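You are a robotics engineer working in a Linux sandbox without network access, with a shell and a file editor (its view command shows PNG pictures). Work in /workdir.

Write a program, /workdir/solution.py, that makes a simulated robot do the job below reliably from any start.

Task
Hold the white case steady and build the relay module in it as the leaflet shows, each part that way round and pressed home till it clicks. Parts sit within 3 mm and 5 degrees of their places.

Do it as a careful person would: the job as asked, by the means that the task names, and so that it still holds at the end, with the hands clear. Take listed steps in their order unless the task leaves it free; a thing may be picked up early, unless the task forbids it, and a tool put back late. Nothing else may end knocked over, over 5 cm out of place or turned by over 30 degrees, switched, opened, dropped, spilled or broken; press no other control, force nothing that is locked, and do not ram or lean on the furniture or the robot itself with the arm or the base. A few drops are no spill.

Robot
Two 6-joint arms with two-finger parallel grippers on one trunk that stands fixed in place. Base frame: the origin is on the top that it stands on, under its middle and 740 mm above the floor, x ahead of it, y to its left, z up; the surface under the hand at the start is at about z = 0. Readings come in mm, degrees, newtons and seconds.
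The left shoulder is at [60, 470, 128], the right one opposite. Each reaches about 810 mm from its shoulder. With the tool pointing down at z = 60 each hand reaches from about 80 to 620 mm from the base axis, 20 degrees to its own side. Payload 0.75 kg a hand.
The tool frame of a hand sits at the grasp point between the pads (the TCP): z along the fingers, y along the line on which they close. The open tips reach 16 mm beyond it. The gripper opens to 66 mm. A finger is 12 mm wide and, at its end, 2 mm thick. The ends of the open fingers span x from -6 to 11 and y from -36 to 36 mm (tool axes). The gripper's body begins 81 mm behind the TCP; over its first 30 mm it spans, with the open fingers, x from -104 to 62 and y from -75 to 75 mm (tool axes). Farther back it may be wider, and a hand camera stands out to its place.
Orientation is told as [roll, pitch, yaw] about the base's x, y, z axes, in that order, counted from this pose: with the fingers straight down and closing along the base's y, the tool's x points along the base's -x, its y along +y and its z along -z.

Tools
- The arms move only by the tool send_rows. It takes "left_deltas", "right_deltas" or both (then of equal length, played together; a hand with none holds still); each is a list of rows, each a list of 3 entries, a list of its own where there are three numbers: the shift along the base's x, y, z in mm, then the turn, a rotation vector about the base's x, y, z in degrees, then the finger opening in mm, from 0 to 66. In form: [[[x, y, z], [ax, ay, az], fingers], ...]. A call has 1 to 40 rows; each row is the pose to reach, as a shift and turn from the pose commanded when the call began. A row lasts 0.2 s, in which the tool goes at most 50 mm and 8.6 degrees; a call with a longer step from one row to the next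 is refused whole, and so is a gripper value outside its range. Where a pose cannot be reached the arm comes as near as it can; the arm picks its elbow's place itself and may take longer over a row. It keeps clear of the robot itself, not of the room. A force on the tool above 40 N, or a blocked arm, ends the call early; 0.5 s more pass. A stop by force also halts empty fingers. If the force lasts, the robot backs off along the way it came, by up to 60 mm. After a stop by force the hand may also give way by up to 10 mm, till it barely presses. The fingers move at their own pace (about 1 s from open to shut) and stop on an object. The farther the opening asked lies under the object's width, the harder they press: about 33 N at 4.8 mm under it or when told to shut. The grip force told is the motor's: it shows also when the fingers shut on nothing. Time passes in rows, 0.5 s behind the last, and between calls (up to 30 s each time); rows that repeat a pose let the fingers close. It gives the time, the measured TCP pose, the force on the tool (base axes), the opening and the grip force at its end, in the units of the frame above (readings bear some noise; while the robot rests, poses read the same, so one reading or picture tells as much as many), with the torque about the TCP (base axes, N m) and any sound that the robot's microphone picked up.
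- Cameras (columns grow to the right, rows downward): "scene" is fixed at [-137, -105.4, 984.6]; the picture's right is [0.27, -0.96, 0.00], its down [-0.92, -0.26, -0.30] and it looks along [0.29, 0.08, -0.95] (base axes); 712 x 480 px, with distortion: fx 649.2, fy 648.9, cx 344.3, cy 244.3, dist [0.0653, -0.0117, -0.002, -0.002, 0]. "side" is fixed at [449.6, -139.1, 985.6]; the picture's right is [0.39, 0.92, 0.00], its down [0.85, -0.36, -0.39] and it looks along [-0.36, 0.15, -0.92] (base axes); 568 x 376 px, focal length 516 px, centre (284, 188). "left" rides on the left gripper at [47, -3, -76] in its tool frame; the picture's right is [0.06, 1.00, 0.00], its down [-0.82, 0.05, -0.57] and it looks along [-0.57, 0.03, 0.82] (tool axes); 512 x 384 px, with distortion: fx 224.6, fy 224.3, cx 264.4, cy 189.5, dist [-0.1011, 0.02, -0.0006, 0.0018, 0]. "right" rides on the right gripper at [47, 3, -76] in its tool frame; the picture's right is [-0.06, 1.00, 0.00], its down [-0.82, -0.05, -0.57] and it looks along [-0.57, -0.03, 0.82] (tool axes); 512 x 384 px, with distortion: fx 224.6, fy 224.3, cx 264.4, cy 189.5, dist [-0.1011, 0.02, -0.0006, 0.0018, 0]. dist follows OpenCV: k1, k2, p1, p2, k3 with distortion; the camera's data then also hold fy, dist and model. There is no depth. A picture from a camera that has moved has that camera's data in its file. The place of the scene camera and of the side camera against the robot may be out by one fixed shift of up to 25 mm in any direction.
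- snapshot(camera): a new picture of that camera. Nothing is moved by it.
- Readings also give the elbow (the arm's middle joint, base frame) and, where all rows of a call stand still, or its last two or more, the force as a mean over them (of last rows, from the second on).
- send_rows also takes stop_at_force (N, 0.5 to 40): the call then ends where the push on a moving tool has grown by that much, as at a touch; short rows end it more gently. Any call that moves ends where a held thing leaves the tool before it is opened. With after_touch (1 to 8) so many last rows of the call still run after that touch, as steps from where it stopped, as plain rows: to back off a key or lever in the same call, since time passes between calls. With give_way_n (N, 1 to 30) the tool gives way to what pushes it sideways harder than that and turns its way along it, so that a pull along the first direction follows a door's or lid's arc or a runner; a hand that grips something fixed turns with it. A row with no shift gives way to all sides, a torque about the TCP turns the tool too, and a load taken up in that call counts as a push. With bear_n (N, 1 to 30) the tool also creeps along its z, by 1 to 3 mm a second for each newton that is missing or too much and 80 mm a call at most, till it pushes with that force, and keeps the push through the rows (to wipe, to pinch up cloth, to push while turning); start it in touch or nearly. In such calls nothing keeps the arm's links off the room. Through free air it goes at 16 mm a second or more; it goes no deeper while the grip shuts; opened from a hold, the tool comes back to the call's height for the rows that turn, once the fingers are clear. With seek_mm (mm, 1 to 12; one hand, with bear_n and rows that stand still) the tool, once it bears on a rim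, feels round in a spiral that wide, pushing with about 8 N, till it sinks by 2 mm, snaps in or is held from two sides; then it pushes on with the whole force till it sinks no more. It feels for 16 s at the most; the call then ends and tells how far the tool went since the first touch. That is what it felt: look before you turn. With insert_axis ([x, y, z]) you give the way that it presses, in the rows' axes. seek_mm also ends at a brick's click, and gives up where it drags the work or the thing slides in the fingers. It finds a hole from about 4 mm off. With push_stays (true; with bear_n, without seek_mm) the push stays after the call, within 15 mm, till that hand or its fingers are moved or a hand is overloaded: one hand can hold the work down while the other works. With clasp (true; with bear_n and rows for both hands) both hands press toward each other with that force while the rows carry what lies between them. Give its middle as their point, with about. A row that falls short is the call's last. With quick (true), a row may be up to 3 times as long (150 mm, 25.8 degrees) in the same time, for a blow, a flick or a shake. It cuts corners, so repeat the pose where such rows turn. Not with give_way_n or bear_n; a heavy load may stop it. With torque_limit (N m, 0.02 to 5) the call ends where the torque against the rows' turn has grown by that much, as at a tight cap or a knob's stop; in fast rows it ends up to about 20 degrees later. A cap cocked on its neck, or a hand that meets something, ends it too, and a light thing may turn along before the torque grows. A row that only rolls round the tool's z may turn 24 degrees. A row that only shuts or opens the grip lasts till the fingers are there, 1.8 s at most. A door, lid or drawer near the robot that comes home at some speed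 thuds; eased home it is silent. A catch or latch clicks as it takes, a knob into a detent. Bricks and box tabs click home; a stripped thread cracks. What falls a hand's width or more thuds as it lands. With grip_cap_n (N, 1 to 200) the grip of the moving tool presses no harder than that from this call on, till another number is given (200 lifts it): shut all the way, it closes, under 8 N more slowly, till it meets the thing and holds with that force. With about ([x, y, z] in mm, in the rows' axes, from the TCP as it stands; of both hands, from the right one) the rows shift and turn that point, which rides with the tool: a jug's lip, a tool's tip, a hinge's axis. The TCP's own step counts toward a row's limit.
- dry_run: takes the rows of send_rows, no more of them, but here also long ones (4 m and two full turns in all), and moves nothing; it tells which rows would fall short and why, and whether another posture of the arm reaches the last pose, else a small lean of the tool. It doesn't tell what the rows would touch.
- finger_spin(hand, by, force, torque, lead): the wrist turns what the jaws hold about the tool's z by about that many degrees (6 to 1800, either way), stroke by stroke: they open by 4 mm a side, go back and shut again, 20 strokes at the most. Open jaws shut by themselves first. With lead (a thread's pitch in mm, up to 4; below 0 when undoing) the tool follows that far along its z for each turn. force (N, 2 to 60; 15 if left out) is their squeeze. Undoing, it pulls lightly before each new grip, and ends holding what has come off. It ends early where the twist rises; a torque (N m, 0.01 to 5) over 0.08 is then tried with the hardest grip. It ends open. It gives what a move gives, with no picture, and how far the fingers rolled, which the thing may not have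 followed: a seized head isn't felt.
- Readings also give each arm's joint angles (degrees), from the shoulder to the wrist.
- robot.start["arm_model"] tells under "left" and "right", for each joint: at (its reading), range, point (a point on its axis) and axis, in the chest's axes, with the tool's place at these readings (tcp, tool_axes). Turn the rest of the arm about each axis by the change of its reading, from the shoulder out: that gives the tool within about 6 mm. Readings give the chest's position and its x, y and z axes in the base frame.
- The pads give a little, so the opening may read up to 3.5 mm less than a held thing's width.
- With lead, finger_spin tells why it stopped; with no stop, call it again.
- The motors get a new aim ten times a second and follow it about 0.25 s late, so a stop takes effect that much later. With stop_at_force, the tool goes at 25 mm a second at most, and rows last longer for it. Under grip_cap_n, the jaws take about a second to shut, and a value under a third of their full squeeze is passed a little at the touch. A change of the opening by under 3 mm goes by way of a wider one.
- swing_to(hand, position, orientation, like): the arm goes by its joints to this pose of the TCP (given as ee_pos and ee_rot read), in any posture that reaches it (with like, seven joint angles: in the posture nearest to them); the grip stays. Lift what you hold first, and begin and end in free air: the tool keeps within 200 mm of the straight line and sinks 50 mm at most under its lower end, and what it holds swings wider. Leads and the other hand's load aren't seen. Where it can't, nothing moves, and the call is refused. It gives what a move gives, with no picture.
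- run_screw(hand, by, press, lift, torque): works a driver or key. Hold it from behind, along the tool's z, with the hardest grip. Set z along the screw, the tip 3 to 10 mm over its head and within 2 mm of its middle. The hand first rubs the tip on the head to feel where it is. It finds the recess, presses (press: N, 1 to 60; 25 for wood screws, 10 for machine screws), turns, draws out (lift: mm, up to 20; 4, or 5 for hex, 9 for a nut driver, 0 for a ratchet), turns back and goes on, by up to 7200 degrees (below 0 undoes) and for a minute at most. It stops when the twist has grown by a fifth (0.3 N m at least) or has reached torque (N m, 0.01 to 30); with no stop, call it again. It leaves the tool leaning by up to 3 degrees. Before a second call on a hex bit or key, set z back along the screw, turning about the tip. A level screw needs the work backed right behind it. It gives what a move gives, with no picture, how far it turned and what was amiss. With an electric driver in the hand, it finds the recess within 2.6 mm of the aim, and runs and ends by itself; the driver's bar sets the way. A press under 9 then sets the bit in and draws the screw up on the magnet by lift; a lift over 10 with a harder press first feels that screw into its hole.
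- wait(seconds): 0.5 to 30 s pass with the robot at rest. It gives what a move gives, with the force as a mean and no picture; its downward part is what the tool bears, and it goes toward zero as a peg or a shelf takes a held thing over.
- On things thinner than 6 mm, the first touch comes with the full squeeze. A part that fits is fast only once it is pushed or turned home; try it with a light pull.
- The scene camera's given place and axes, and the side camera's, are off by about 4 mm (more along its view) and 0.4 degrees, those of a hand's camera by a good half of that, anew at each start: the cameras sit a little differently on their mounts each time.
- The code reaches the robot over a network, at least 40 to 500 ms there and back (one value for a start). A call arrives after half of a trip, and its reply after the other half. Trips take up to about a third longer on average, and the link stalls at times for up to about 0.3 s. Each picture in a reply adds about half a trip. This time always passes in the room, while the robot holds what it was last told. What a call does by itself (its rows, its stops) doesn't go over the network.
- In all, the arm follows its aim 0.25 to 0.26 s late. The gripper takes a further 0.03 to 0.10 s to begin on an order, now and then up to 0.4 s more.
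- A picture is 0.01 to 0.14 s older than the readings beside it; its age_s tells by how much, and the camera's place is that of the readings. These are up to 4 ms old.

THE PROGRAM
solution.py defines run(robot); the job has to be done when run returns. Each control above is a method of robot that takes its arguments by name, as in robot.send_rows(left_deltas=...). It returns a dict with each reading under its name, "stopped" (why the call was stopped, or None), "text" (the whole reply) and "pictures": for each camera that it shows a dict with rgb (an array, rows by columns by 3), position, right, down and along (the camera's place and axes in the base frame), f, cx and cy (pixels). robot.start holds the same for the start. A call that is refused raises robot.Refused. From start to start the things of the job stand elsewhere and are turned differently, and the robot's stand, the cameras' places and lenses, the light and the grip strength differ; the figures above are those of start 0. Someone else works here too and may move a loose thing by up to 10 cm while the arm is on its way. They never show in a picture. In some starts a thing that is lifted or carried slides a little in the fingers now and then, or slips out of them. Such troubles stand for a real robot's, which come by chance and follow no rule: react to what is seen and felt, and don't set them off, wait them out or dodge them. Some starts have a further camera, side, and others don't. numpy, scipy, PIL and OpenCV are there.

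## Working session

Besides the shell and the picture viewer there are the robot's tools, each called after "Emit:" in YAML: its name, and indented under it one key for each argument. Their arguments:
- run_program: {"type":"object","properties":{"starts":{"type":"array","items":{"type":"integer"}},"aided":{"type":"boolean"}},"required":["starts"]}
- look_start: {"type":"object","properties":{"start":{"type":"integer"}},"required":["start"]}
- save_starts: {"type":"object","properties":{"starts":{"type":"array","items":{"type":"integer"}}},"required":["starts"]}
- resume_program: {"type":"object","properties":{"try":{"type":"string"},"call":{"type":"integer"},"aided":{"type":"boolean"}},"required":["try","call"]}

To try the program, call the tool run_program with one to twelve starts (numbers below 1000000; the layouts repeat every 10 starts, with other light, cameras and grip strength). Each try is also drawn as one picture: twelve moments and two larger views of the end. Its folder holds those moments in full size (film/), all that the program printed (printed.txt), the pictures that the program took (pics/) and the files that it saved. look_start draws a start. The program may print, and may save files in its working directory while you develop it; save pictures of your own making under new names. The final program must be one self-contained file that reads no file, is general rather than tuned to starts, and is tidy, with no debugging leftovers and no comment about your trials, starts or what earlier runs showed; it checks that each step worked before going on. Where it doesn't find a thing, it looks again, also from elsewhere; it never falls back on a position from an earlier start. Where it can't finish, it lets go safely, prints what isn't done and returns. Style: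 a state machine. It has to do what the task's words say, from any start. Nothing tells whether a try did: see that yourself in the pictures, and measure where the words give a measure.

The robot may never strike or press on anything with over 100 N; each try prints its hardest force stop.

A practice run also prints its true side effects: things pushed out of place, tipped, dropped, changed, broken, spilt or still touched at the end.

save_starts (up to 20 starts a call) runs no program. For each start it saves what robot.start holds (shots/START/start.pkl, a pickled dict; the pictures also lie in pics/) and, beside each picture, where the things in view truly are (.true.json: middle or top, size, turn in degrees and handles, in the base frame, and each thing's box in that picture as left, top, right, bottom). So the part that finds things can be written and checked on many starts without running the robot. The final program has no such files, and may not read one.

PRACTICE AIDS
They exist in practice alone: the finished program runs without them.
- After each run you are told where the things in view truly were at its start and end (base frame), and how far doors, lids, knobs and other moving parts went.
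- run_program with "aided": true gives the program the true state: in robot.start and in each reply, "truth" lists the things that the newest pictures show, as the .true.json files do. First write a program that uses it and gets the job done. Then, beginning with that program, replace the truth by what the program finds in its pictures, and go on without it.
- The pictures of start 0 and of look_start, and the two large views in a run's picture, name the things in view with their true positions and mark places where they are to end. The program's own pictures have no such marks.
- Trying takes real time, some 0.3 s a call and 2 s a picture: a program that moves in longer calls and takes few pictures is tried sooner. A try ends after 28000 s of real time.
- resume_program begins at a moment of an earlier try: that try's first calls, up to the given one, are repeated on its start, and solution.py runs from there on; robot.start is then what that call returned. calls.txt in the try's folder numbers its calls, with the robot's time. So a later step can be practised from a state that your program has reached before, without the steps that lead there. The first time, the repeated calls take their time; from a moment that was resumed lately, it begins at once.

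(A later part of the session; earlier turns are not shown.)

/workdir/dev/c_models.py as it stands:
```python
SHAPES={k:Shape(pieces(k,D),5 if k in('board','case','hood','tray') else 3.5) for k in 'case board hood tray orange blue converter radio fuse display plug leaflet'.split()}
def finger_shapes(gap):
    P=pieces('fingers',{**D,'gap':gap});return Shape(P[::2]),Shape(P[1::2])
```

```bash
cd /workdir; cat src/h_job.py src/g_things.py
```

```text
# ----------------------------------------------------------------------------
# The bench: what is where, how the arms get about, and how things are found.
# ----------------------------------------------------------------------------

OTHER = {'left': 'right', 'right': 'left'}
REST_POSES = {'left': pointing((285, 300, 215), -45), 'right': pointing((230, -290, 230), 45)}
LOOKOUT_HEIGHT = 150.0
SCAN = [(x, y) for x in (190, 60, -60, 300) for y in (0, -150, 170, -300, 310)]
TABLE = (150, 0), (260, 420)
WIDE = ([4, 4, 6, 2.5, 2.5, 2], 22)
NEAR = ([3, 3, 3, 1.5, 1.5, 1.5], 14)
STEADY = ([1.5, 1.5, 1.5, 0.2, 0.2, 0.5], 9)
CLOSE = ([1.2, 1.2, 1.2, 0.7, 0.7, 0.7], 7)
JUST_TAKEN = ([0.6, 0.3, 0.8, 0.3, 0.6, 0.3], 6)
HELD_STILL = ([0.15, 0.1, 0.15, 0.1, 0.2, 0.1], 4)
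HELD_LOOSE = ([3, 0.2, 5, 0.3, 6, 0.3], 22)
ALL_YAWS = np.arange(0, 360, 12.0)
LOOKALIKES = {'plug': (90, 180, 270), 'orange': (), 'blue': (), 'converter': (), 'fuse': ()}
GOOD_FIT, GOOD_FIND = 0.5, 0.42
SURE_FIND = {'plug': 0.58, 'hood': 0.62, 'tray': 0.5}


class Missing(Trouble):
    """A thing is not where it should be."""

    def __init__(self, thing):
        super().__init__(f'the {thing.name} is not where it was')
        self.thing = thing


class Moved(Trouble):
    """A thing was found near where it should be."""

    def __init__(self, thing):
        super().__init__(f'the {thing.name} has moved')
        self.thing = thing


def above(pose, height):
    return shift(z=height) @ pose


class Bench:
    def __init__(self, robot):
        self.link = Link(robot)
        self.arms = self.link.arms
        self.chart = Chart(self.arms)
        self.things = {kind: Thing(kind, kind) for kind in ('tray', 'case', 'board', 'hood', 'leaflet', 'rails')}
        self.case, self.tray = self.things['case'], self.things['tray']
        for name, (x, y) in TRAY_PLACES.items():
            self.things[name] = Thing(name, name.split()[0], shift(x, y, 5), self.tray)
        self.plugs = [Thing(f'plug {k + 1}', 'plug') for k in range(4)]
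        self.things.update({plug.name: plug for plug in self.plugs})
        self.hold = self.berth = None

    @property
    def holder(self):
        return self.hold and self.arms[self.hold.hand]

    def lost(self):
        return [thing for thing in self.things.values()
                if (thing.place is None or thing.astray) and thing.kind not in ('leaflet', 'rails')]

    def known(self):
        return [thing for thing in self.things.values() if thing.root().place is not None]

    def load(self, arm):
        return next((thing for thing in self.things.values() if thing.host is arm), None)

    def group(self, thing):
        """The shapes of a thing and of all that sits in it, with their places in its frame."""
        return [(thing.shape, np.eye(4))] + [(part.shape, part.place) for part in self.things.values() if part.host is thing]

    # -- getting about ---------------------------------------------------------

    def load_balls(self, arm):
        return self.load(arm).balls() if self.load(arm) else NO_BALLS

    def boxes(self, without=()):
        return [box for thing in self.known() if thing not in without and not isinstance(thing.host, Arm)
                for box in thing.boxes()]

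    def room(self, arm, opening=None):
        other = self.arms[OTHER[arm.hand]]
        others = arm_balls(other.hand, other.joints, np.r_[hand_balls(other.gap), self.load_balls(other)])
        return Room(arm.hand, hand_balls(max(arm.gap, opening or 0)), self.boxes(), others + [0, 0, 0, ARM_GAP],
                    self.load_balls(arm))

    def try_to_go(self, arm, pose):
        """Takes the hand to a pose in free air, if there is a free way; an empty hand opens."""
        goal, opening = reachable(arm.hand, pose), None if self.load(arm) else OPEN
        path = None if goal is None else self.room(arm, opening).route(arm.joints, goal)
        if path is not None:
            arm.travel(path, opening)
        return path is not None

    def go(self, arm, pose):
        if not self.try_to_go(arm, pose):
            raise Blocked(f'no free way for the {arm.hand} arm')

    def rest(self, arm):
        if norm(step_between(arm.pose, REST_POSES[arm.hand])) > 30:
            self.go(arm, REST_POSES[arm.hand])

    def leave(self, arm, height):
        """Takes the hand up; where something is in the way there, to wherever it has more room."""
        room = self.room(arm)
        upward = postures_for(arm.hand, [above(arm.pose, rise) for rise in np.arange(6, height, 6)], arm.joints)
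        gaps = room.clearance([arm.joints, *upward])
        if gaps.min() > min(gaps[0], 12) - 2:
            arm.rise(height)
        elif len(path := room.way_out(arm.joints)) > 1:
            arm.follow(spaced(path), speed=10)

    def lookout(self, arm, point, height=LOOKOUT_HEIGHT):
        """A roomy pose, near the arm's posture, from which its camera sees a point on the table."""
        room, best = self.room(arm, None if self.load(arm) else OPEN), (-np.inf, None)
        for yaw, pitch in itertools.product(range(-180, 180, 20), (10, -10, -25)):
            pose = pointing((*point, 10), yaw, pitch) @ shift(15, 0, -height)
            joints = reachable(arm.hand, pose)
            if joints is not None and joints[4] > 20:
                gap = room.clearance(joints)[0]
                score = min(gap, 50) - 0.1 * abs(joints[5]) - 0.03 * norm(joints - arm.joints) + 0.3 * pitch
                best = max(best, (score if gap > 20 else -np.inf, pose), key=lambda pair: pair[0])
        return best[1]

    # -- looking ---------------------------------------------------------------

    def snapshot(self, camera):
        return View(self.link.call('snapshot', camera=camera)['pictures'][camera])

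    def overviews(self):
        """A new view from each fixed camera."""
        views = {camera: self.snapshot(camera) for camera in self.link.fixed_cameras}
        for camera, view in views.items():
            view.eye = Eye(self.chart, camera, view.given)
        return list(views.values())

    def look(self, arm):
        view = self.snapshot(arm.hand)
        view.eye = Eye(self.chart, arm.hand, view.given, arm)
        view.fingers = [(shape, inverse(arm.mount)) for shape in finger_shapes(arm.gap)]
        return view

    def calibrate(self, arm):
        """Finds how the hand's camera sits against the open fingers."""
        view = self.snapshot(arm.hand)
        arm.given_mount = inverse(arm.read_pose) @ view.given
        tips, roots = finger_shapes(arm.gap)
        guess = inverse(arm.given_mount)
        found = fit(view, [(tips, np.eye(4))], guess, [2, 2, 3, 0.25, 0.25, 0.25], [(roots, guess)],
                    pivot=arm.given_mount, reach=14)
        arm.mount = inverse(found.pose) if found.support > 0.7 else arm.given_mount
        return found.support > 0.7

    def measure(self, view, thing, level, guess=None):
        """Fits a thing near where it is expected."""
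        camera, arm, (doubt, reach) = inverse(view.pose), view.eye.arm, level
        others = [(other.shape, camera @ other.pose(arm)) for other in self.known()
                  if thing not in (other, other.host) and other.shape and other.kind != 'leaflet']
        guess = camera @ (thing.pose(arm) if guess is None else guess)
        pivot = inverse(thing.place) @ PAD if isinstance(thing.host, Arm) else None
        found = fit(view, self.group(thing), guess, doubt, others, pivot, camera[:3, 2], reach)
        if reach > 10 and pivot is None:
            found = fit(view, self.group(thing), found.pose, CLOSE[0], others, up=camera[:3, 2], reach=CLOSE[1])
        found.seen = view.pose @ found.pose
        return found

    def colours(self, view):
        if view.colours is None:
            loads = [(load.shape, inverse(view.pose) @ load.pose()) for load in map(self.load, self.arms.values()) if load]
            balls = [arm_balls(arm.hand, arm.joints, hand_balls(arm.gap))
                     for arm in self.arms.values() if arm is not view.eye.arm]
            view.colours = Colours(view, loads, np.concatenate([POST_BALLS, *balls]))
        return view.colours

    def rate(self, view, thing, guess):
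        """Fits a thing near a guess, and tells how well edges and colours bear that out."""
        found = self.measure(view, thing, WIDE, guess)
        pattern = pattern_of(self.group(thing), inverse(found.pose)[:3, 3], -thing.floor, 400)
        found.quality = min(found.support, 1.2) * self.colours(view).scores(pattern, found.pose)[0]
        return found

    def rate_all_ways(self, view, thing, guess):
        """The best fit among the ways round in which a thing looks much alike."""
        found = [self.rate(view, thing, guess)]
        if found[0].quality > 0.2:
            level = upright(*found[0].seen[:2, 3], guess[2, 3], yaw_of(found[0].seen))
            found += [self.rate(view, thing, level @ turn(z=angle)) for angle in LOOKALIKES.get(thing.kind, (180,))]
        return max(found, key=lambda one: one.quality)

    def is_taken(self, thing, pose):
        """Whether another thing is known to lie there."""
        centre = np.r_[apply(pose, [*thing.shape.middle[:2], 6]), 0.0]
        boxes = [box for other in self.known() if other.root() is not thing and other.kind != 'rails'
                 and not isinstance(other.host, Arm) for box in other.boxes()]
        return box_gaps(centre[None], boxes)[0] < 6

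    def search(self, view, thing, middle, reach, yaws=ALL_YAWS, count=3):
        """The likeliest places of a thing that lies on the table, the best first."""
        guesses = candidates(self.colours(view), self.group(thing), shift(z=thing.floor), middle, reach, yaws, count)
        guesses = [(score, pose) for score, pose in guesses if not self.is_taken(thing, pose)]
        rate = self.rate_all_ways if yaws is ALL_YAWS else self.rate
        found = [rate(view, thing, pose) for score, pose in guesses if score > max(0.5, guesses[0][0] - 0.25)]
        return sorted(found, key=lambda one: -one.quality)

    def note(self, view, thing, found, charted=True):
        """Takes a fit for true."""
        arm = view.eye.arm
        if isinstance(thing.host, Arm):
            thing.place = arm.mount @ found.pose
        elif thing.host:
            thing.place = inverse(thing.host.pose(arm)) @ view.pose @ found.pose
        else:
            sighting = Sighting(view, found.pose)
            if charted:
                self.chart.add(thing, sighting)
            if arm:
                thing.seen[arm] = sighting

    def track(self, view, thing, level):
        """Follows a thing that should be very near where it was last seen."""
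        found = self.measure(view, thing, level)
        if found.support < GOOD_FIT and level is not WIDE:
            found = self.measure(view, thing, WIDE)
        if found.support < GOOD_FIT:
            raise Missing(thing)
        self.note(view, thing, found, charted=False)

    def watch(self, view, part, level=HELD_STILL):
        """Follows a held part, which can only slide and tip between the pads."""
        found, slid = self.measure(view, part, level), False
        if found.support < 0.55:
            loose = self.measure(view, part, HELD_LOOSE)
            slid = loose.support > max(found.support + 0.2, GOOD_FIT)
            found = loose if slid else found
        if slid or level is not HELD_STILL:
            self.note(view, part, found)
        return found

    def spot(self, view, thing):
        """Finds a thing again that should lie about where it was."""
        pose, is_plug = thing.pose(), thing.kind == 'plug'
        found = [(self.rate_all_ways if is_plug else self.rate)(view, thing, pose)]
        if found[0].quality < 0.62:
            found += self.search(view, thing, pose[:2, 3], 40, ALL_YAWS if is_plug else yaw_of(pose) + np.arange(-24, 25, 8), 2)
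        best = max(found, key=lambda one: one.quality)
        if best.quality < (0.6 if best.support > 0.65 else 1) * GOOD_FIND:
            raise Missing(thing)
        self.note(view, thing, best)

    def look_round(self, things, point):
        """Looks round a point with the nearer free hand, for things of one kind."""
        for arm in sorted(self.arms.values(), key=lambda arm: (bool(self.load(arm)), norm(shoulder(arm.hand)[:2] - point))):
            pose = self.lookout(arm, point)
            if pose is not None and self.try_to_go(arm, pose):
                view, things = self.look(arm), list(things)
                for found in self.search(view, things[0], point, 130, count=5 + len(things)):
                    if things and found.quality > SURE_FIND.get(things[0].kind, GOOD_FIND) and not self.is_taken(things[0], found.seen):
                        self.note(view, things.pop(0), found)
                return

    def find(self, things, views):
        """Finds things of one kind by a hand's camera: where the fixed cameras suggest, else all over the table."""
        points = [(0.5, thing.pose()[:2, 3]) for thing in things if thing.place is not None]
        for thing in things:
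            thing.put(None, None)
        hints = [(found, view) for view in views for found in self.search(view, things[0], *TABLE, count=3 + len(things))]
        points += [(found.quality, found.seen[:2, 3]) for found, _ in hints] + [(0.25, np.array(spot, float)) for spot in SCAN]
        tried = []
        for point in [point for quality, point in sorted(points, key=lambda pair: -pair[0]) if quality >= 0.25]:
            left = [thing for thing in things if thing.place is None]
            if left and all(norm(point - other) > 35 for other in tried + [t.place[:2, 3] for t in things if t not in left]):
                tried.append(point)
                self.look_round(left, point)
        for thing, view in itertools.product(things, views):
            if thing.place is None:
                raise Trouble(f'the {thing.name} is nowhere to be seen')
            for found in [found for found, source in hints if source is view]:
                error = step_between(thing.pose(), view.pose @ found.pose)
                if found.quality > GOOD_FIND and norm(error[:2]) < 20 + norm(thing.shape.high) / 2 and norm(error[3:]) < 15:
                    self.chart.confirm(thing, Sighting(view, found.pose))
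                    break

    def find_leaflet(self, views):
        leaflet = self.things['leaflet']
        found = [(found, view) for view in views
                 for found in self.search(view, leaflet, (450, 0), (170, 220), np.arange(-132, -47, 6.0))]
        best, view = max(found, key=lambda pair: pair[0].quality, default=(None, None))
        if best and best.quality > GOOD_FIND:
            self.note(view, leaflet, best)
        return leaflet.place is not None
# ----------------------------------------------------------------------------
# The things of the job, and the leaflet's steps.
# ----------------------------------------------------------------------------

DOWN, TO_BACK, TO_FRONT = np.array([0.0, 0, -1]), np.array([0.0, 1, 0]), np.array([0.0, -1, 0])
BOARD_Z = 8.0
SOCKET_Z = BOARD_Z + 4.4
HOOD_Z = BOARD_Z + 2.1
PLUG_Z = BOARD_Z + 7.5
RAIL_HEIGHT = 12.0

TRAY_PLACES = {'orange relay 1': (-71.2, 30), 'blue relay 1': (-23.2, 30), 'blue relay 2': (24.8, 30),
               'orange relay 2': (72.8, 30), 'radio': (-75, -30), 'converter': (-31, -30),
               'fuse': (7, -30), 'display': (67, -30)}


@dataclass(eq=False)
class Grip:
    """Where the fingers take a thing, in its frame."""
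    width: float
    opening: float       # before and after the hold
    middle: tuple        # x and y of the pads
    tips_z: float
    yaws: tuple          # directions in which the hand may face
    pitches: tuple       # leans of the hand, the best first
    slack: float = 3.5   # by how much the width may be off

    def grasps(self):
        """Every grasp, with a small cost for being less handy."""
        return [(grasp_pose(self, yaw, pitch), 0.03 * rank) for yaw in self.yaws for rank, pitch in enumerate(self.pitches)]

    def is_met_by(self, gap):
        return abs(gap - self.width + 1) < self.slack


@dataclass
class Step:
    """One part's way home, in the case's frame."""
    name: str
    kind: str
    hand: str
    home: np.ndarray
    axis: np.ndarray
    depth: float         # from meeting the rim to home

    @property
    def is_sideways(self):
        return self.axis is not DOWN

    @property
    def hides_case(self):
        return self.kind in ('board', 'hood')

    def short_of_home(self, gap):
        return shift(*-self.axis * gap) @ self.home


LEANS = (0, -6, -12, -18, -24, -30, -36, 8, 16, 24)
GRIPS = {
    'left ear': Grip(24, 44, (-89.3, 0), 4.0, (0, 180), (-45, -50, -40, -54, -34, -28, -22, 22, 28, 34)),
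    'right ear': Grip(24, 44, (89.3, 0), 4.0, (180, 0), (-45, -50, -40, -54, -34, -28, -22, 22, 28, 34)),
    'board': Grip(14, 30, (5.6, 0), 14.0, (90, -90), LEANS + (30,)),
    'hood': Grip(56, 66, (0, 0), 26.0, (0, 180), LEANS + (30,)),
    'orange': Grip(29, 43, (0, 0), 16.5, (0, 180), LEANS),
    'blue': Grip(29, 43, (0, 0), 14.0, (0, 180), LEANS),
    'converter': Grip(32, 46, (0, 0), 13.0, (0, 180), LEANS),
    'radio': Grip(32, 46, (0, 0), 14.0, (0, 180), LEANS),
    'fuse': Grip(22, 36, (0, 0), 13.0, (0, 180), LEANS),
    'display': Grip(38, 52, (0, 0), 9.5, (0, 180), LEANS),
    'plug': Grip(22, 36, (0, -5), 4.0, (90, -90), LEANS),
}
STEPS = (
    [Step('board', 'board', 'left', shift(z=BOARD_Z), DOWN, 14 - BOARD_Z)]
    + [Step(name, name.split()[0], 'right', shift(x, 0, SOCKET_Z), DOWN, 5.5)
       for name, x in (('orange relay 1', -63), ('blue relay 1', -46), ('blue relay 2', -29),
                       ('orange relay 2', -12), ('converter', 27), ('fuse', 63), ('radio', 46))]
    + [Step('hood', 'hood', 'left', shift(z=HOOD_Z), DOWN, 36),
       Step('display', 'display', 'right', shift(36, 0, HOOD_Z + 41.8), DOWN, 6.5)]
    + [Step('front left plug', 'plug', 'right', upright(-36, -47.3, PLUG_Z, 0), TO_BACK, 8),
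       Step('front right plug', 'plug', 'left', upright(36, -47.3, PLUG_Z, 0), TO_BACK, 8),
       Step('back right plug', 'plug', 'left', upright(36, 47.3, PLUG_Z, 180), TO_FRONT, 8),
       Step('back left plug', 'plug', 'right', upright(-36, 47.3, PLUG_Z, 180), TO_FRONT, 8)])

BULKS = {
    'case': [(-80, 80, -46, 46, 0, 14), (-102, 102, -12, 12, 0, 14)],
    'board': [(-76.5, 76.5, -42.5, 42.5, 0, 1.6), (-72.5, 71, -18, 18, 0, 10.1), (-1.4, 12.6, -20, 20, 0, 31.7)]
    + [(x - 13, x + 13, y - 7, y + 7, 0, 20.4) for x in (-36, 36) for y in (-35.5, 35.5)],
    'rails': [(-50, 50, -48, 48, 0, 12)],
}


def grasp_pose(grip, yaw, pitch):
    """The tool's pose in the thing's frame."""
    tool = pointing((0, 0, 0), yaw, pitch)
    pad, corners = apply(tool, [3.0, 0, 10]), apply(tool, [[-1.8, 0, 16], [8.4, 0, 16]])
    return shift(grip.middle[0] - pad[0], grip.middle[1] - pad[1], grip.tips_z - corners[:, 2].min()) @ tool


class Thing:
    """A thing lies by itself, sits in another, or is held by an arm: its host."""

    def __init__(self, name, kind, place=None, host=None):
        self.name, self.kind, self.shape = name, kind, SHAPES.get(kind)
        self.floor = RAIL_HEIGHT if kind == 'board' else 0.0
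        self.put(host, place)

    def put(self, host, place):
        self.host, self.place = host, place
        self.seen, self.site, self.astray = {}, None, False

    def fall(self):
        """It has left the hand, and has to be looked for below it."""
        pose = self.pose()
        self.put(None, upright(*pose[:2, 3], 0, yaw_of(pose)))
        self.floor, self.astray = 0.0, True

    def pose(self, arm=None):
        """Its pose; for an arm, as that arm's camera last saw it."""
        if isinstance(self.host, Thing):
            return self.host.pose(arm) @ self.place
        if self.host:
            return self.host.pose @ self.place
        return self.seen[arm].pose() if arm in self.seen else self.place

    def root(self):
        return self.host.root() if isinstance(self.host, Thing) else self

    def bulk(self):
        if self.kind in BULKS:
            return [(np.array(b[::2], float), np.array(b[1::2], float)) for b in BULKS[self.kind]]
        return [(self.shape.low, self.shape.high)]

    def boxes(self):
        if self.kind == 'leaflet':
            sheet = self.pose() @ shift(0, -96, 0) @ turn(x=62)
            return [(sheet, np.array([-210.0, 0, -120]), np.array([210.0, 300, 0]))]
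        return [(self.pose(), low, high) for low, high in self.bulk()]

    def balls(self):
        """Balls that fill it, in its host's frame."""
        found = []
        for low, high in self.bulk():
            radius = np.clip((high - low).min() / 2, 5, 12)
            inset = np.minimum(0.75 * radius, (high - low) / 2)
            ticks = [np.linspace(a, b, int(np.ceil((b - a) / 28)) + 1) for a, b in zip(low + inset, high - inset)]
            found += [[*centre, radius] for centre in itertools.product(*ticks)]
        return placed(self.place, np.array(found))
```

```bash
cd /workdir; cat src/i_plan.py src/g_world.py
```

```text
# ----------------------------------------------------------------------------
# Planning: the grasps and holds that leave both arms most room.
# ----------------------------------------------------------------------------

STANDOFF = 50.0
PLUG_PUSHES = (6, 9, 12, 15, 18, 21)
ROOMY, ENOUGH = 16.0, 5.0
CASE_SHIFTS = [(0, 0)] + [(r * np.cos(a), r * np.sin(a)) for r in (18, 33, 50, 68, 86)
                          for a in np.radians([0, -30, 30, -60, 60, -90, 90, 180])]
FEET = np.array([[0.0, 0, 0], [60, 470, 0], [60, -470, 0]])
CASE_TURNS = (0, -10, 10, -19, 19)
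PINCH_LEANS = (-24, -36, 24, 32, 0)
SPARE_SPOTS = [(x, y) for x in (90, 140, 40, 190, 290) for y in (-130, -180, -230, -280, 130, 180, 230)]


def viewpoint(grasp):
    """Where the hand first looks at what it is going to grasp."""
    return above(grasp @ shift(z=-45), 18)


def way_in(grasp):
    return [grasp, above(grasp, STANDOFF), viewpoint(grasp)]


@dataclass
class Option:
    """One way for a hand to take a part or to hold the case."""
    score: float
    hand: str
    grip: Grip
    grasp: np.ndarray
    thing: Thing
    balls: np.ndarray    # the room that the arm takes meanwhile


@dataclass
class Plan:
    score: float = 0.0
    take: Option = None
    hold: Option = None


def best_first(options):
    return sorted(options, key=lambda option: -option.score)


def paired(takes, holds):
    """The take and the hold that leave most room, also between the two arms."""
    best, takes = Plan(), best_first(takes)[:24]
    for hold in best_first(holds):
        for take in itertools.takewhile(lambda take: take.score * hold.score / ROOMY > best.score, takes):
            gap = min(1.5 * (ball_gaps(take.balls, hold.balls).min() + 2 - ARM_GAP), ROOMY)
            best = best_first([best, Plan(take.score * hold.score * gap / ROOMY ** 2, take, hold)])[0]
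    return best


@contextmanager
def supposing(thing, place, host=None):
    """Lets a thing lie elsewhere, in thought."""
    real = thing.host, thing.place
    thing.host, thing.place = host, place
    try:
        yield
    finally:
        thing.host, thing.place = real


class Planner(Bench):
    def __init__(self, robot):
        super().__init__(robot)
        self.spurned, self.latest = [], None

    def weigh(self, hand, grip, thing, choices, shared=None, force=None):
        """Scores choices of (grasp, cost, poses that it needs) by their least gap; fingers need less than the rest.

        The first so many poses are shared with the other arm; a force is made in the first one.
        """
        solved = [(*choice, postures) for choice in choices if len(postures := postures_for(hand, choice[2])) == len(choice[2])]
        if not solved:
            return []
        grasps, costs, poses, postures = map(np.array, zip(*solved))
        room, finger = Room(hand, HAND_BALLS, self.boxes([thing])), np.r_[TIP_BALLS, ROOT_BALLS]
        fingers = np.r_[both_fingers(finger, grip.width), both_fingers(finger, grip.opening)]
        balls, weights = placed(poses, fingers), np.where(fingers[:, 2] > -20, 8, 3)
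        gaps = np.minimum(box_gaps(balls, room.boxes), ball_gaps(balls, room.balls) - 3) * weights
        slack = np.minimum(np.abs(postures[..., 4]) - 8, np.minimum(postures - JOINT_LOW, JOINT_HIGH - postures).min(axis=2) - 3)
        clear = room.clearance(postures.reshape(-1, 6)).reshape(slack.shape)
        scores = np.min([gaps.min(axis=2), 2.5 * slack, clear], axis=(0, 2)).clip(0, ROOMY)
        scores *= 1 - costs - 0.012 * np.maximum(60 - postures[:, 0, 2], 0)
        options = []
        for score, grasp, joints in zip(scores, grasps, postures):
            if score > 0:
                aims = [] if force is None else [joints[0] + bend(hand, joints[0], force)]
                taken = arm_balls(hand, [*joints[:shared], *aims], hand_balls(grip.opening)).reshape(-1, 4)
                taken = taken[np.linalg.norm(taken[:, :2] - self.case.pose()[:2, 3], axis=1) < 280]
                score *= 0.4 ** sum(np.allclose(grasp, other) for other in self.spurned)
                options.append(Option(score, hand, grip, grasp, thing, taken))
        return best_first(options)

    def leeway(self, option):
        """How freely the robot, which keeps its hands off its own feet, lets a hand take a thing where it lies."""
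        pose, opening = option.thing.pose() @ option.grasp, option.grip.opening
        balls = placed(pose, hand_balls(opening))
        gap = min(box_gaps(balls, BASE_PLATES).min(), ball_gaps(balls, POST_BALLS[:2]).min() - 4)
        inward = unit(min(FEET - pose[:3, 3] * [1, 1, 0], key=norm)) + DOWN / 2
        for margin, share in ((8, 1.0), (3, 0.5), (0, 0.2)):
            if gap > margin + 26 or (gap > margin and self.arms[option.hand].may_reach(shift(*margin * inward) @ pose, opening)):
                return share
        return 0.0

    def allowed(self, options):
        """The options that the robot allows, scored by their leeway, until enough of them have full leeway."""
        found, free = [], 0
        for option in best_first(options):
            share = self.leeway(option) if free < 12 else 0.0
            option.score, free = share * option.score, free + (share == 1)
            found += [option] * (share > 0)
        return best_first(found)

    def push(self, step):
        """The force that a step needs sideways."""
        return PLUG_PUSHES[3] * self.case.pose()[:3, :3] @ step.axis if step.is_sideways else None

    def takes(self, step, part=None):
        """Ways to bring a part home."""
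        grip, case = GRIPS[step.kind], self.case.pose()
        before = case @ step.short_of_home(step.depth + 8)
        in_hand = part is not None and isinstance(part.host, Arm)
        choices = [(grasp, cost, [case @ step.home @ grasp, before @ grasp, above(before @ grasp, 35)]
                    + (way_in(part.pose() @ grasp) if part and not in_hand else []))
                   for grasp, cost in ([(inverse(part.place), 0)] if in_hand else grip.grasps())]
        options = self.weigh(step.hand, grip, part, choices, force=self.push(step))
        return self.allowed(options) if part and not in_hand and part.root() is not self.case else options

    def picks(self, part):
        """Ways for either hand to take a part, only to lay it elsewhere."""
        grip = GRIPS[part.kind]
        choices = [(grasp, cost, way_in(part.pose() @ grasp)) for grasp, cost in grip.grasps()]
        return self.allowed([option for hand in HANDS for option in self.weigh(hand, grip, part, choices)])[:6]

    def ear_holds(self, hand, *places, force=None):
        grip = GRIPS[hand + ' ear']
        choices = [(grasp, cost / 3, [pose for place in places for pose in way_in(place @ grasp)]) for grasp, cost in grip.grasps()]
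        return self.weigh(hand, grip, self.case, choices, 1, force)

    def holds(self, step):
        return self.ear_holds(OTHER[step.hand], self.case.pose(), force=-self.push(step) if step.is_sideways else None)

    def best_plan(self, step, parts):
        """The best plan for a step; the present hold is kept where it will do."""
        takes = [take for part in parts for take in self.takes(step, part)]
        if self.hold and self.hold.hand != step.hand and not step.is_sideways:
            plan = paired(takes, [self.hold])
            if plan.score > 0.6 * self.hold.score:
                return plan
        return paired(takes, self.holds(step)) if takes else Plan()

    def is_clear(self, thing, margin):
        """Whether a thing, with what sits in it, keeps a margin from all else."""
        own = [other for other in self.known() if other.root() is thing]
        balls = np.concatenate([placed(other.pose() @ inverse(other.place), other.balls()) for other in own])
        fixed = np.r_[POST_BALLS, BASE_BALLS]
        return min(box_gaps(balls, BASE_PLATES + self.boxes(own)).min(), ball_gaps(balls, fixed).min()) > margin

    def room_for(self, steps, floor=0.0):
        """The least score that the case's place allows the steps; it stops counting at a floor."""
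        least = ROOMY
        for step in steps:
            takes = self.takes(step) if least > floor else []
            least = min(least, paired(takes, self.holds(step)).score if takes and takes[0].score > floor else 0)
        return least

    def roomier_place(self, steps):
        """A place for the case near its first one where the steps have more room, and a hold to slide it there."""
        here, best, most = self.case.pose(), None, max(1.5 * self.room_for(steps), ENOUGH / 2)
        places = [stepped(self.berth, np.array([x, y, 0, 0, 0, yaw])) for x, y in CASE_SHIFTS for yaw in CASE_TURNS]
        for place in sorted(places, key=lambda place: norm(step_between(here, place) * [1, 1, 1, 1, 1, 1.8])):
            if best and most > ENOUGH * (1.2 if self.is_astray(place) else 2):
                continue
            with supposing(self.case, place):
                score = self.room_for(steps, most) if self.is_clear(self.case, 10) else 0
            if score > most and (hold := self.sliding_hold(place)):
                best, most = (place, hold), 1.2 * score
        return best

    def sliding_hold(self, place):
        holds = [hold for hand in HANDS for hold in self.ear_holds(hand, self.case.pose(), place)]
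        return best_first(holds)[0] if holds else None

    def is_astray(self, place):
        """Whether a place is too far from the case's first one to leave the case there."""
        step = step_between(self.berth, place)
        return norm(step[:2]) > 37 or abs(step[5]) > 23

    def way_back(self):
        """A free place for the case, nearer to its first one, and a hold to slide it there."""
        for share in (0.15, 0.3, 0.0, 0.45):
            place = stepped(self.berth, share * step_between(self.berth, self.case.pose()))
            with supposing(self.case, place):
                is_free = self.is_clear(self.case, 5)
            if is_free and (hold := self.sliding_hold(place)):
                return place, hold
        return None

    def way_clear(self, plug):
        """A place to draw a plug to that is hemmed in, and a hold to pinch it by.

        The pinch takes what lies farthest from the robot's nearest foot, or else the plug's two ends.
        """
        here = plug.pose()
        outward = unit(min(here[:3, 3] - FEET, key=norm)) @ here[:3, :3]
        facing = np.degrees(np.arctan2(outward[1], outward[0]))
        grips = [Grip(24, 46, out * outward[:2], 1.5, (facing, facing + 180), PINCH_LEANS, 12) for out in (3, 6, 9, 12)]
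        grips.append(Grip(26, 38, (0, 0), 1.5, (0, 180), PINCH_LEANS, 12))
        for length, angle in itertools.product((65, 45, 25), (0, -40, 40, -80, 80)):
            place, holds = here @ shift(*apply(turn(z=angle), length * outward)), []
            with supposing(plug, place):
                is_free = self.is_clear(plug, length / 3)
            for hand, grip in itertools.product(HANDS, grips * bool(is_free)):
                choices = [(grasp, cost + 0.05 * norm(grip.middle), way_in(here @ grasp) + way_in(place @ grasp))
                           for grasp, cost in grip.grasps()]
                holds += self.weigh(hand, grip, plug, choices)
            if holds := self.allowed(holds):
                return place, holds[0]
        return None

    def free_places(self, part):
        """Where a part may be laid, as host and place, spot by spot: a plug on the fitted hood, or else on the table."""
        hood, here, yaws = self.things['hood'], part.pose(), range(0, 360, 30)
        if part.kind == 'plug' and hood.host is self.case and not any(plug.host is hood for plug in self.plugs):
            yield [(hood, upright(-22, 0, hood.shape.high[2], yaw)) for yaw in yaws]
        for spot in sorted(SPARE_SPOTS, key=lambda spot: norm(here[:2, 3] - spot)):
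            places = []
            for place in [upright(*spot, 0, yaw_of(here) + yaw) for yaw in yaws]:
                with supposing(part, place):
                    places += [(None, place)] * bool(self.is_clear(part, 30))
            yield places

    def laying(self, pick, host, place):
        """The score for laying a part down with the grasp that took it."""
        part = pick.thing
        with supposing(part, place, host):
            options = self.weigh(pick.hand, pick.grip, part, [(pick.grasp, 0, way_in(part.pose() @ pick.grasp))])
        return options[0].score if options else 0.0

    def spare_place(self, part):
        """A place where the hand can lay what it holds."""
        pick = Option(ROOMY, part.host.hand, GRIPS[part.kind], inverse(part.place), part, NO_BALLS)
        for places in self.free_places(part):
            best = max(places, key=lambda place: self.laying(pick, *place), default=None)
            if best and self.laying(pick, *best) > ENOUGH:
                return best
        raise Trouble(f'there is no room to lay the {part.name} down')

    def handier_place(self, step, parts, score):
        """A way to take one of the parts, the most awkward first, and a place from which it is easier to bring home."""
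        holds, most, best = self.holds(step), 1.5 * score, None
        for picks in sorted(filter(None, map(self.picks, parts)), key=lambda picks: picks[0].score):
            part = picks[0].thing
            for places in self.free_places(part):
                for host, place in places:
                    with supposing(part, place, host):
                        onward = paired(self.takes(step, part), holds).score
                    for pick in picks if onward > most else []:
                        score = onward * pick.score * self.laying(pick, host, place) / ROOMY ** 2
                        if score > most:
                            most, best = score, (pick, host, place)
                if best and most > 0.3 * picks[0].score * self.room_for([step]) / ROOMY:
                    break
            if best:
                return best
        return None
# ----------------------------------------------------------------------------
# The chart: things stand upright on the table and stay put, so their sightings
# tell both where they are and how far the joints and the fixed cameras are off.
# ----------------------------------------------------------------------------

JOINT_DOUBT = [1.5, 1.0, 1.0, 1.5, 2.2, 2.5]
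CAMERA_DOUBT = [4, 4, 4, 0.4, 0.4, 0.4]
SOURCES = ('left', 'right', 'scene', 'side')
DOUBTS = np.r_[JOINT_DOUBT, JOINT_DOUBT, CAMERA_DOUBT, CAMERA_DOUBT, 14, 14, 14]


class Sighting:
    """The pose of a thing in one view."""

    def __init__(self, view, in_camera):
        self.eye, self.in_camera = view.eye, in_camera
        self.rates = np.stack([step_between(self.pose(), self.eye.pose(0.1 * nudge) @ in_camera) / 0.1
                               for nudge in np.eye(len(self.eye.unknowns))], axis=1)

    def pose(self):
        return self.eye.pose() @ self.in_camera


class Eye:
    """Where a camera was when it took a picture, by the chart as it stands."""

    def __init__(self, chart, source, given, arm=None):
        self.chart, self.source, self.given, self.arm = chart, source, given, arm
        self.reading = arm.reading if arm else None
        first = 6 * SOURCES.index(source)
        self.unknowns = list(range(first, first + 6)) + ([] if arm else [24, 25, 26])

    def pose(self, nudge=0.0):
        errors = self.chart.errors[self.unknowns] + nudge
        if self.arm:
            return tcp_at(self.source, self.reading + errors) @ self.arm.mount
        return shift(*errors[6:]) @ self.given @ from_twist(errors[:6])


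@dataclass
class Site:
    """One stay of a thing on the table."""
    pose: np.ndarray
    size: float
    sightings: list


class Chart:
    def __init__(self, arms):
        self.arms, self.errors, self.sites = arms, np.zeros(len(DOUBTS)), []

    def confirm(self, thing, sighting):
        """Takes in a sighting that agrees with a thing's site, instead of older ones from much the same posture."""
        eye, site, cost = sighting.eye, thing.site, self.improve()
        errors, poses, older = self.errors.copy(), [other.pose.copy() for other in self.sites], site.sightings
        site.sightings = [sighting] + older
        self.improve()
        agrees = self.improve() < cost + 30
        if agrees:
            site.sightings = [sighting] + [old for old in older if old.eye.source != eye.source
                                           or (eye.arm and np.abs(old.eye.reading - eye.reading).max() > 15)]
        else:
            self.errors, site.sightings = errors, older
            for other, pose in zip(self.sites, poses):
                other.pose[:] = pose
        self.improve()
        return agrees

    def add(self, thing, sighting):
        """Takes in any sighting; where it does not agree, the thing gets a new site."""
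        if thing.site is None or not self.confirm(thing, sighting):
            pose = sighting.pose()
            thing.put(None, upright(*pose[:2, 3], thing.floor, yaw_of(pose)))
            thing.site = Site(thing.place, norm(thing.shape.high - thing.shape.low), [sighting])
            self.sites.append(thing.site)
            self.improve()

    def equations(self, site, sighting):
        """A sighting's misfit, and its change with the errors and with the site, all in units of doubt."""
        eye, seen = sighting.eye, sighting.pose()
        ray = seen[:3, 3] - eye.pose()[:3, 3]
        smallness = norm(ray) / site.size
        along = np.outer(unit(ray), unit(ray))
        weight = np.diag([0, 0, 0, 1 / (0.8 + smallness), 1 / (0.8 + smallness), 1 / (0.8 + 0.2 * smallness)])
        weight[:3, :3] = (np.eye(3) - along) / 2.5 + along / (2.5 + 0.005 * smallness * norm(ray))
        return weight @ step_between(site.pose, seen), weight @ sighting.rates, -weight[:, [0, 1, 5]]

    def improve(self):
        """One step of least squares; gives the misfit that is left."""
        count = len(DOUBTS) + 3 * len(self.sites)
        rows, sides = [np.eye(len(DOUBTS), count) / DOUBTS[:, None]], [-self.errors / DOUBTS]
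        for k, site in enumerate(self.sites):
            for sighting in site.sightings:
                misfit, by_errors, by_site = self.equations(site, sighting)
                rows.append(np.zeros((6, count)))
                rows[-1][:, sighting.eye.unknowns] = by_errors
                rows[-1][:, len(DOUBTS) + 3 * k:len(DOUBTS) + 3 * k + 3] = by_site
                sides.append(-misfit)
        rows, sides = np.concatenate(rows), np.concatenate(sides)
        change = np.linalg.lstsq(rows, sides, rcond=None)[0]
        self.errors += change[:len(DOUBTS)]
        for site, (x, y, yaw) in zip(self.sites, change[len(DOUBTS):].reshape(-1, 3)):
            site.pose[:] = stepped(site.pose, np.array([x, y, 0, 0, 0, yaw]))
        for k, hand in enumerate(HANDS):
            self.arms[hand].offsets = self.errors[6 * k:6 * k + 6].copy()
        return norm(rows @ change - sides) ** 2
```

```bash
cd /workdir; cat src/a_geom.py src/b_solid.py src/c_models.py
```

```text
import itertools
from contextlib import contextmanager
from dataclasses import dataclass
from enum import Enum

import cv2
import numpy as np
from scipy.spatial import ConvexHull, cKDTree
from scipy.spatial.distance import cdist
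from scipy.spatial.transform import Rotation

# ----------------------------------------------------------------------------
# Poses: 4 x 4 matrices in mm; angles in degrees.
# ----------------------------------------------------------------------------


def shift(x=0.0, y=0.0, z=0.0):
    pose = np.eye(4)
    pose[:3, 3] = x, y, z
    return pose


def turn(x=0.0, y=0.0, z=0.0):
    pose = np.eye(4)
    pose[:3, :3] = cv2.Rodrigues(np.radians([float(x), float(y), float(z)]))[0]
    return pose


def inverse(pose):
    back = np.eye(4)
    back[:3, :3] = pose[:3, :3].T
    back[:3, 3] = -pose[:3, :3].T @ pose[:3, 3]
    return back


def apply(pose, points):
    return np.asarray(points, float) @ pose[:3, :3].T + pose[:3, 3]


def from_twist(twist):
    """The pose of a shift and a rotation vector, given as six numbers."""
    return shift(*twist[:3]) @ turn(*twist[3:])


def to_twist(pose):
    return np.r_[pose[:3, 3], Rotation.from_matrix(pose[:3, :3]).as_rotvec(degrees=True)]


def step_between(start, end):
    """Shift and turn from one pose to another, in the axes they are given in."""
    angles = Rotation.from_matrix(end[:3, :3] @ start[:3, :3].T).as_rotvec(degrees=True)
    return np.r_[end[:3, 3] - start[:3, 3], angles]


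def stepped(pose, step):
    return shift(*(pose[:3, 3] + step[:3])) @ turn(*step[3:]) @ shift(*-pose[:3, 3]) @ pose


def yaw_of(pose):
    return np.degrees(np.arctan2(pose[1, 0], pose[0, 0]))


def tilt_of(pose):
    return np.degrees(np.arccos(np.clip(pose[2, 2], -1, 1)))


def wrapped(angle):
    return (angle + 180) % 360 - 180


def upright(x, y, z, yaw):
    return shift(x, y, z) @ turn(z=yaw)


def norm(vector):
    return float(np.linalg.norm(vector))


# ----------------------------------------------------------------------------
# Solid models: convex pieces with a colour each, which rays can be cast at.
# ----------------------------------------------------------------------------

COLOURS = {
    'table': (122, 154, 178), 'white': (228, 228, 226), 'key': (222, 70, 56),
    'pcb': (44, 106, 62), 'header': (74, 160, 80), 'socket': (60, 58, 62),
    'hole': (30, 30, 32), 'fins': (215, 215, 220), 'hood': (184, 186, 192),
    'band': (44, 96, 186), 'ink': (55, 55, 58), 'tray': (62, 61, 66),
    'orange': (226, 122, 38), 'blue': (44, 86, 180), 'silver': (175, 176, 182),
    'red': (170, 40, 36), 'yellow': (216, 184, 40), 'label': (225, 225, 228),
    'gold': (200, 160, 70), 'black': (48, 47, 52), 'screen': (150, 178, 145),
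    'plug': (74, 165, 84), 'screw': (150, 150, 150), 'finger': (30, 31, 33),
}
NAMES = list(COLOURS)
PALETTE = np.array([COLOURS[name] for name in NAMES], np.float32)
SIDE_SHADE = 0.62
MAX_PLANES = 12


def prism(outline, z0, z1, colour):
    """A convex, counter-clockwise outline raised from z0 to z1."""
    outline = np.array(outline, float)
    after = np.roll(outline, -1, axis=0)
    normals = (after - outline)[:, ::-1] * [1, -1]
    normals /= np.linalg.norm(normals, axis=1, keepdims=True)
    planes = [[0, 0, 1, z1], [0, 0, -1, -z0]]
    planes += [[n[0], n[1], 0, n @ p] for n, p in zip(normals, outline)]
    edges = [[[*p, z1], [*q, z1]] for p, q in zip(outline, after)]
    if z1 - z0 > 0.5:
        edges += [[[*p, z0], [*q, z0]] for p, q in zip(outline, after)]
        edges += [[[*p, z0], [*p, z1]] for p in outline]
    return np.array(planes, float), np.array(edges, float), colour


def box(x0, x1, y0, y1, z0, z1, colour):
    (x0, x1), (y0, y1) = sorted((x0, x1)), sorted((y0, y1))
    return prism([(x0, y0), (x1, y0), (x1, y1), (x0, y1)], z0, z1, colour)


def patch(x0, x1, y0, y1, z, colour):
    return box(x0, x1, y0, y1, z, z + 0.05, colour)


def dot(x, y, radius, z, colour):
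    angles = np.radians(np.arange(8) * 45 + 22.5)
    return prism(np.c_[x + radius * np.cos(angles), y + radius * np.sin(angles)], z, z + 0.05, colour)


def loft(first, second, colour):
    """The convex body between two rings of as many corners."""
    first, second = np.array(first, float), np.array(second, float)
    planes = np.unique((ConvexHull(np.r_[first, second]).equations * [1, 1, 1, -1]).round(5), axis=0)
    edges = np.stack([np.r_[first, second, first],
                      np.r_[np.roll(first, 1, axis=0), np.roll(second, 1, axis=0), second]], axis=1)
    return planes, edges, colour


class Shape:
    """Convex pieces, with their edges cut into short lengths."""

    def __init__(self, pieces, spacing=5.0):
        self.planes = np.zeros((len(pieces), MAX_PLANES, 4), np.float32)
        self.planes[:, :, 3] = 1
        for k, (planes, _, _) in enumerate(pieces):
            self.planes[k, :len(planes)] = planes
        self.colours = np.array([NAMES.index(colour) for _, _, colour in pieces])
        self.edges = np.concatenate([edges for _, edges, _ in pieces])
        spans = self.edges[:, 1] - self.edges[:, 0]
        counts = np.maximum(1, np.round(np.linalg.norm(spans, axis=1) / spacing)).astype(int)
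        self.edge_of = np.repeat(np.arange(len(counts)), counts)
        self.along = np.concatenate([(np.arange(n) + 0.5) / n for n in counts])
        self.points = self.edges[self.edge_of, 0] + spans[self.edge_of] * self.along[:, None]
        self.halves = (spans / counts[:, None] / 2)[self.edge_of]
        corners = self.edges.reshape(-1, 3)
        self.low, self.high = corners.min(axis=0), corners.max(axis=0)
        self.middle = (self.low + self.high) / 2


def cast(bodies, origin, rays):
    """First hits of rays on (shape, pose) pairs: depth, colour number and normal."""
    depth = np.full(len(rays), np.inf, np.float32)
    colour = np.full(len(rays), NAMES.index('table'))
    normal = np.zeros((len(rays), 3), np.float32)
    for shape, pose in bodies:
        start = apply(inverse(pose), origin).astype(np.float32)
        local = (rays @ pose[:3, :3]).astype(np.float32) + np.float32(1e-9)
        low, high = (shape.low - 0.1 - start) / local, (shape.high + 0.1 - start) / local
        near = np.flatnonzero(np.minimum(low, high).max(axis=1) < np.maximum(low, high).min(axis=1))
        if not len(near):
            continue
        planes = shape.planes.transpose(1, 0, 2)
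        slope = planes[:, :, :3] @ local[near].T + np.float32(1e-12)
        reach = (planes[:, :, 3] - planes[:, :, :3] @ start)[:, :, None] / slope
        entries = np.where(slope < 0, reach, -np.inf)
        enter, leave = entries.max(axis=0), np.where(slope > 0, reach, np.inf).min(axis=0)
        enter = np.where((enter < leave) & (enter > 0), enter, np.inf)
        piece, index = enter.argmin(axis=0), np.arange(len(near))
        closer = enter[piece, index] < depth[near]
        piece, index = piece[closer], index[closer]
        face = entries[:, piece, index].argmax(axis=0)
        depth[near[index]] = enter[piece, index]
        colour[near[index]] = shape.colours[piece]
        normal[near[index]] = shape.planes[piece, face, :3] @ pose[:3, :3].T
    return depth, colour, normal


# ----------------------------------------------------------------------------
# The models. A thing's x is along the case, away from the red corner; its y
# points to the back; its z is up from its underside.
# ----------------------------------------------------------------------------


def slab(half_x, half_y, z0, z1, colour):
    return box(-half_x, half_x, -half_y, half_y, z0, z1, colour)


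def pocketed(x0, x1, half_y, z0, z1, floor, pockets, colour):
    """A block with pockets, each given by its middle's x, its half width and its half length."""
    pieces = []
    for x, width, length in pockets:
        pieces += [box(x0, x - width, -half_y, half_y, z0, z1, colour),
                   box(x - width, x + width, -length, length, 0.1, floor, colour)]
        pieces += [box(x - width, x + width, side * length, side * half_y, z0, z1, colour) for side in SIDES]
        x0 = x + width
    return pieces + [box(x0, x1, -half_y, half_y, z0, z1, colour)]


def case_pieces():
    pieces = [slab(77, 42.5, 0, 2.5, 'white'), slab(70.2, 2.8, 2.5, 7.4, 'white'),
              prism([(-77, 42.5), (-77, 31.6), (-66.1, 42.5)], 2.5, 14, 'key')]
    for side in SIDES:
        pieces += [box(-80, 80, side * 42.5, side * 46, 0, 14, 'white'),
                   box(side * 77, side * 80, -42.5, 42.5, 0, 14, 'white'),
                   box(side * 80, side * 102, -12, 12, 0, 14, 'white'), dot(side * 91, 0, 2.9, 14, 'hole'),
                   box(-77.4, 77.4, side * 37.2, side * 42.5, 2.5, 7.4, 'white')]
    return pieces


def board_pieces():
    pieces = [prism([(-76.5, -42.5), (76.5, -42.5), (76.5, 42.5), (-64.5, 42.5), (-76.5, 30.5)], 0, 1.6, 'pcb')]
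    pieces += pocketed(-72.2, -1.7, 16, 1.6, 10.2, 1.7, [(x, 4.5, 10.8) for x in (-63, -46, -29, -12)], 'socket')
    pieces += pocketed(16.4, 71, 18, 1.6, 10.2, 1.7, [(27, 5.5, 13), (46, 2.6, 14.1), (63, 3.4, 8.1)], 'socket')
    pieces += [box(3.85, 7.95, -20, 20, 1.6, 31.7, 'fins')]
    pieces += [box(-1.05, 12.85, y - 0.6, y + 0.6, 1.6, 31.7, 'fins') for y in np.linspace(-19.4, 19.4, 8)]
    for x, side in itertools.product((-36, 36), SIDES):
        back, mouth = side * 34, side * 42.5
        pieces += [box(x - 12.9, x + 12.9, side * 28.6, back, 1.6, 20.5, 'header')]
        pieces += [box(x - 12.9, x + 12.9, back, mouth, *heights, 'header') for heights in ((1.6, 11.4), (18, 20.5))]
        pieces += [box(x + way * 10.2, x + way * 12.9, back, mouth, 11.4, 18, 'header') for way in SIDES]
    return pieces


def hood_pieces():
    return (pocketed(-76.3, 76.3, 27.8, 0, 48, 40, [(36.1, 16.4, 9.7)], 'hood')
            + [patch(-71.8, -55.9, -27.7, 27.7, 48, 'band')]
            + [patch(-46, -10, y - 0.95, y + 0.95, 48, 'ink') for y in range(0, 24, 4)])


def module_pieces(body, foot, colour):
    """A part that stands on a black foot."""
    return [slab(body[0], body[1], 7, body[2], colour), slab(*foot, 0, 7, 'black')]


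def plug_pieces():
    poles = np.linspace(-7.7, 7.7, 4)
    return ([box(-11, 11, -12.9, 4.8, 0, 12.8, 'plug'), box(-9.6, 9.6, 4.8, 12.9, 3, 9.8, 'plug')]
            + [dot(x, -6.3, 1.9, 12.8, 'screw') for x in poles]
            + [box(x - 1.6, x + 1.6, -12.95, -12.9, 3.5, 8, 'hole') for x in poles])


def finger_shapes(gap):
    """Both fingers' blades, and their roots, in the tool's frame."""
    tip = [(8.4, 0, 15.8), (-1.8, 0, 16.2), (-1.8, 0.9, 16.2), (8.4, 0.9, 15.8)]
    heel = [(21, 4, -52), (-25.4, 6.3, -52), (-15, 31.6, -52), (21.6, 31.6, -52)]
    root = [(-25, -50), (18, -40), (27, -48), (29, -60), (20, -80), (-25, -80)]
    inner, outer = ([(x, y, z) for x, z in root] for y in (6, 45))
    return [Shape([loft(*(np.add(rings, [0, gap / 2, 0]) * [1, side, 1]), 'finger') for side in SIDES])
            for rings in ([tip, heel], [inner, outer])]


SIDES = (-1, 1)
SHEET = np.array([(-210, -96, 0), (210, -96, 0), (210, 45, 265), (-210, 45, 265)])
SHAPES = {
    'case': Shape(case_pieces()),
    'board': Shape(board_pieces()),
    'hood': Shape(hood_pieces()),
    'tray': Shape([slab(100, 55, 0, 12, 'tray')]),
    'leaflet': Shape([loft(SHEET, SHEET + [0, 2, 0], 'white')], 3.5),
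    'orange': Shape(module_pieces((6.25, 14.4, 31.5), (4.1, 10.4), 'orange'), 3.5),
    'blue': Shape(module_pieces((6.25, 14.4, 31.5), (4.1, 10.4), 'blue'), 3.5),
    'fuse': Shape(module_pieces((6, 11, 27.5), (3.2, 7.6), 'yellow'), 3.5),
    'converter': Shape(module_pieces((7.9, 15.9, 28.5), (5.5, 13), 'silver') + [patch(-6, 6, -14, 14, 28.5, 'label')], 3.5),
    'radio': Shape(module_pieces((5.9, 15.8, 31.5), (2.2, 13.5), 'red')
                   + [patch(-5.6, 5.6, -14.9, 4.8, 31.5, 'label'), dot(0, 10.3, 3, 32, 'gold')], 3.5),
    'display': Shape(module_pieces((25.4, 18.7, 19), (16, 9.5), 'black') + [patch(-21, 21, -3, 15, 19, 'screen')]
                     + [dot(x, -10.8, 3.5, 19.5, 'label') for x in (-14, 0, 14)], 3.5),
    'plug': Shape(plug_pieces(), 3.5),
}
```

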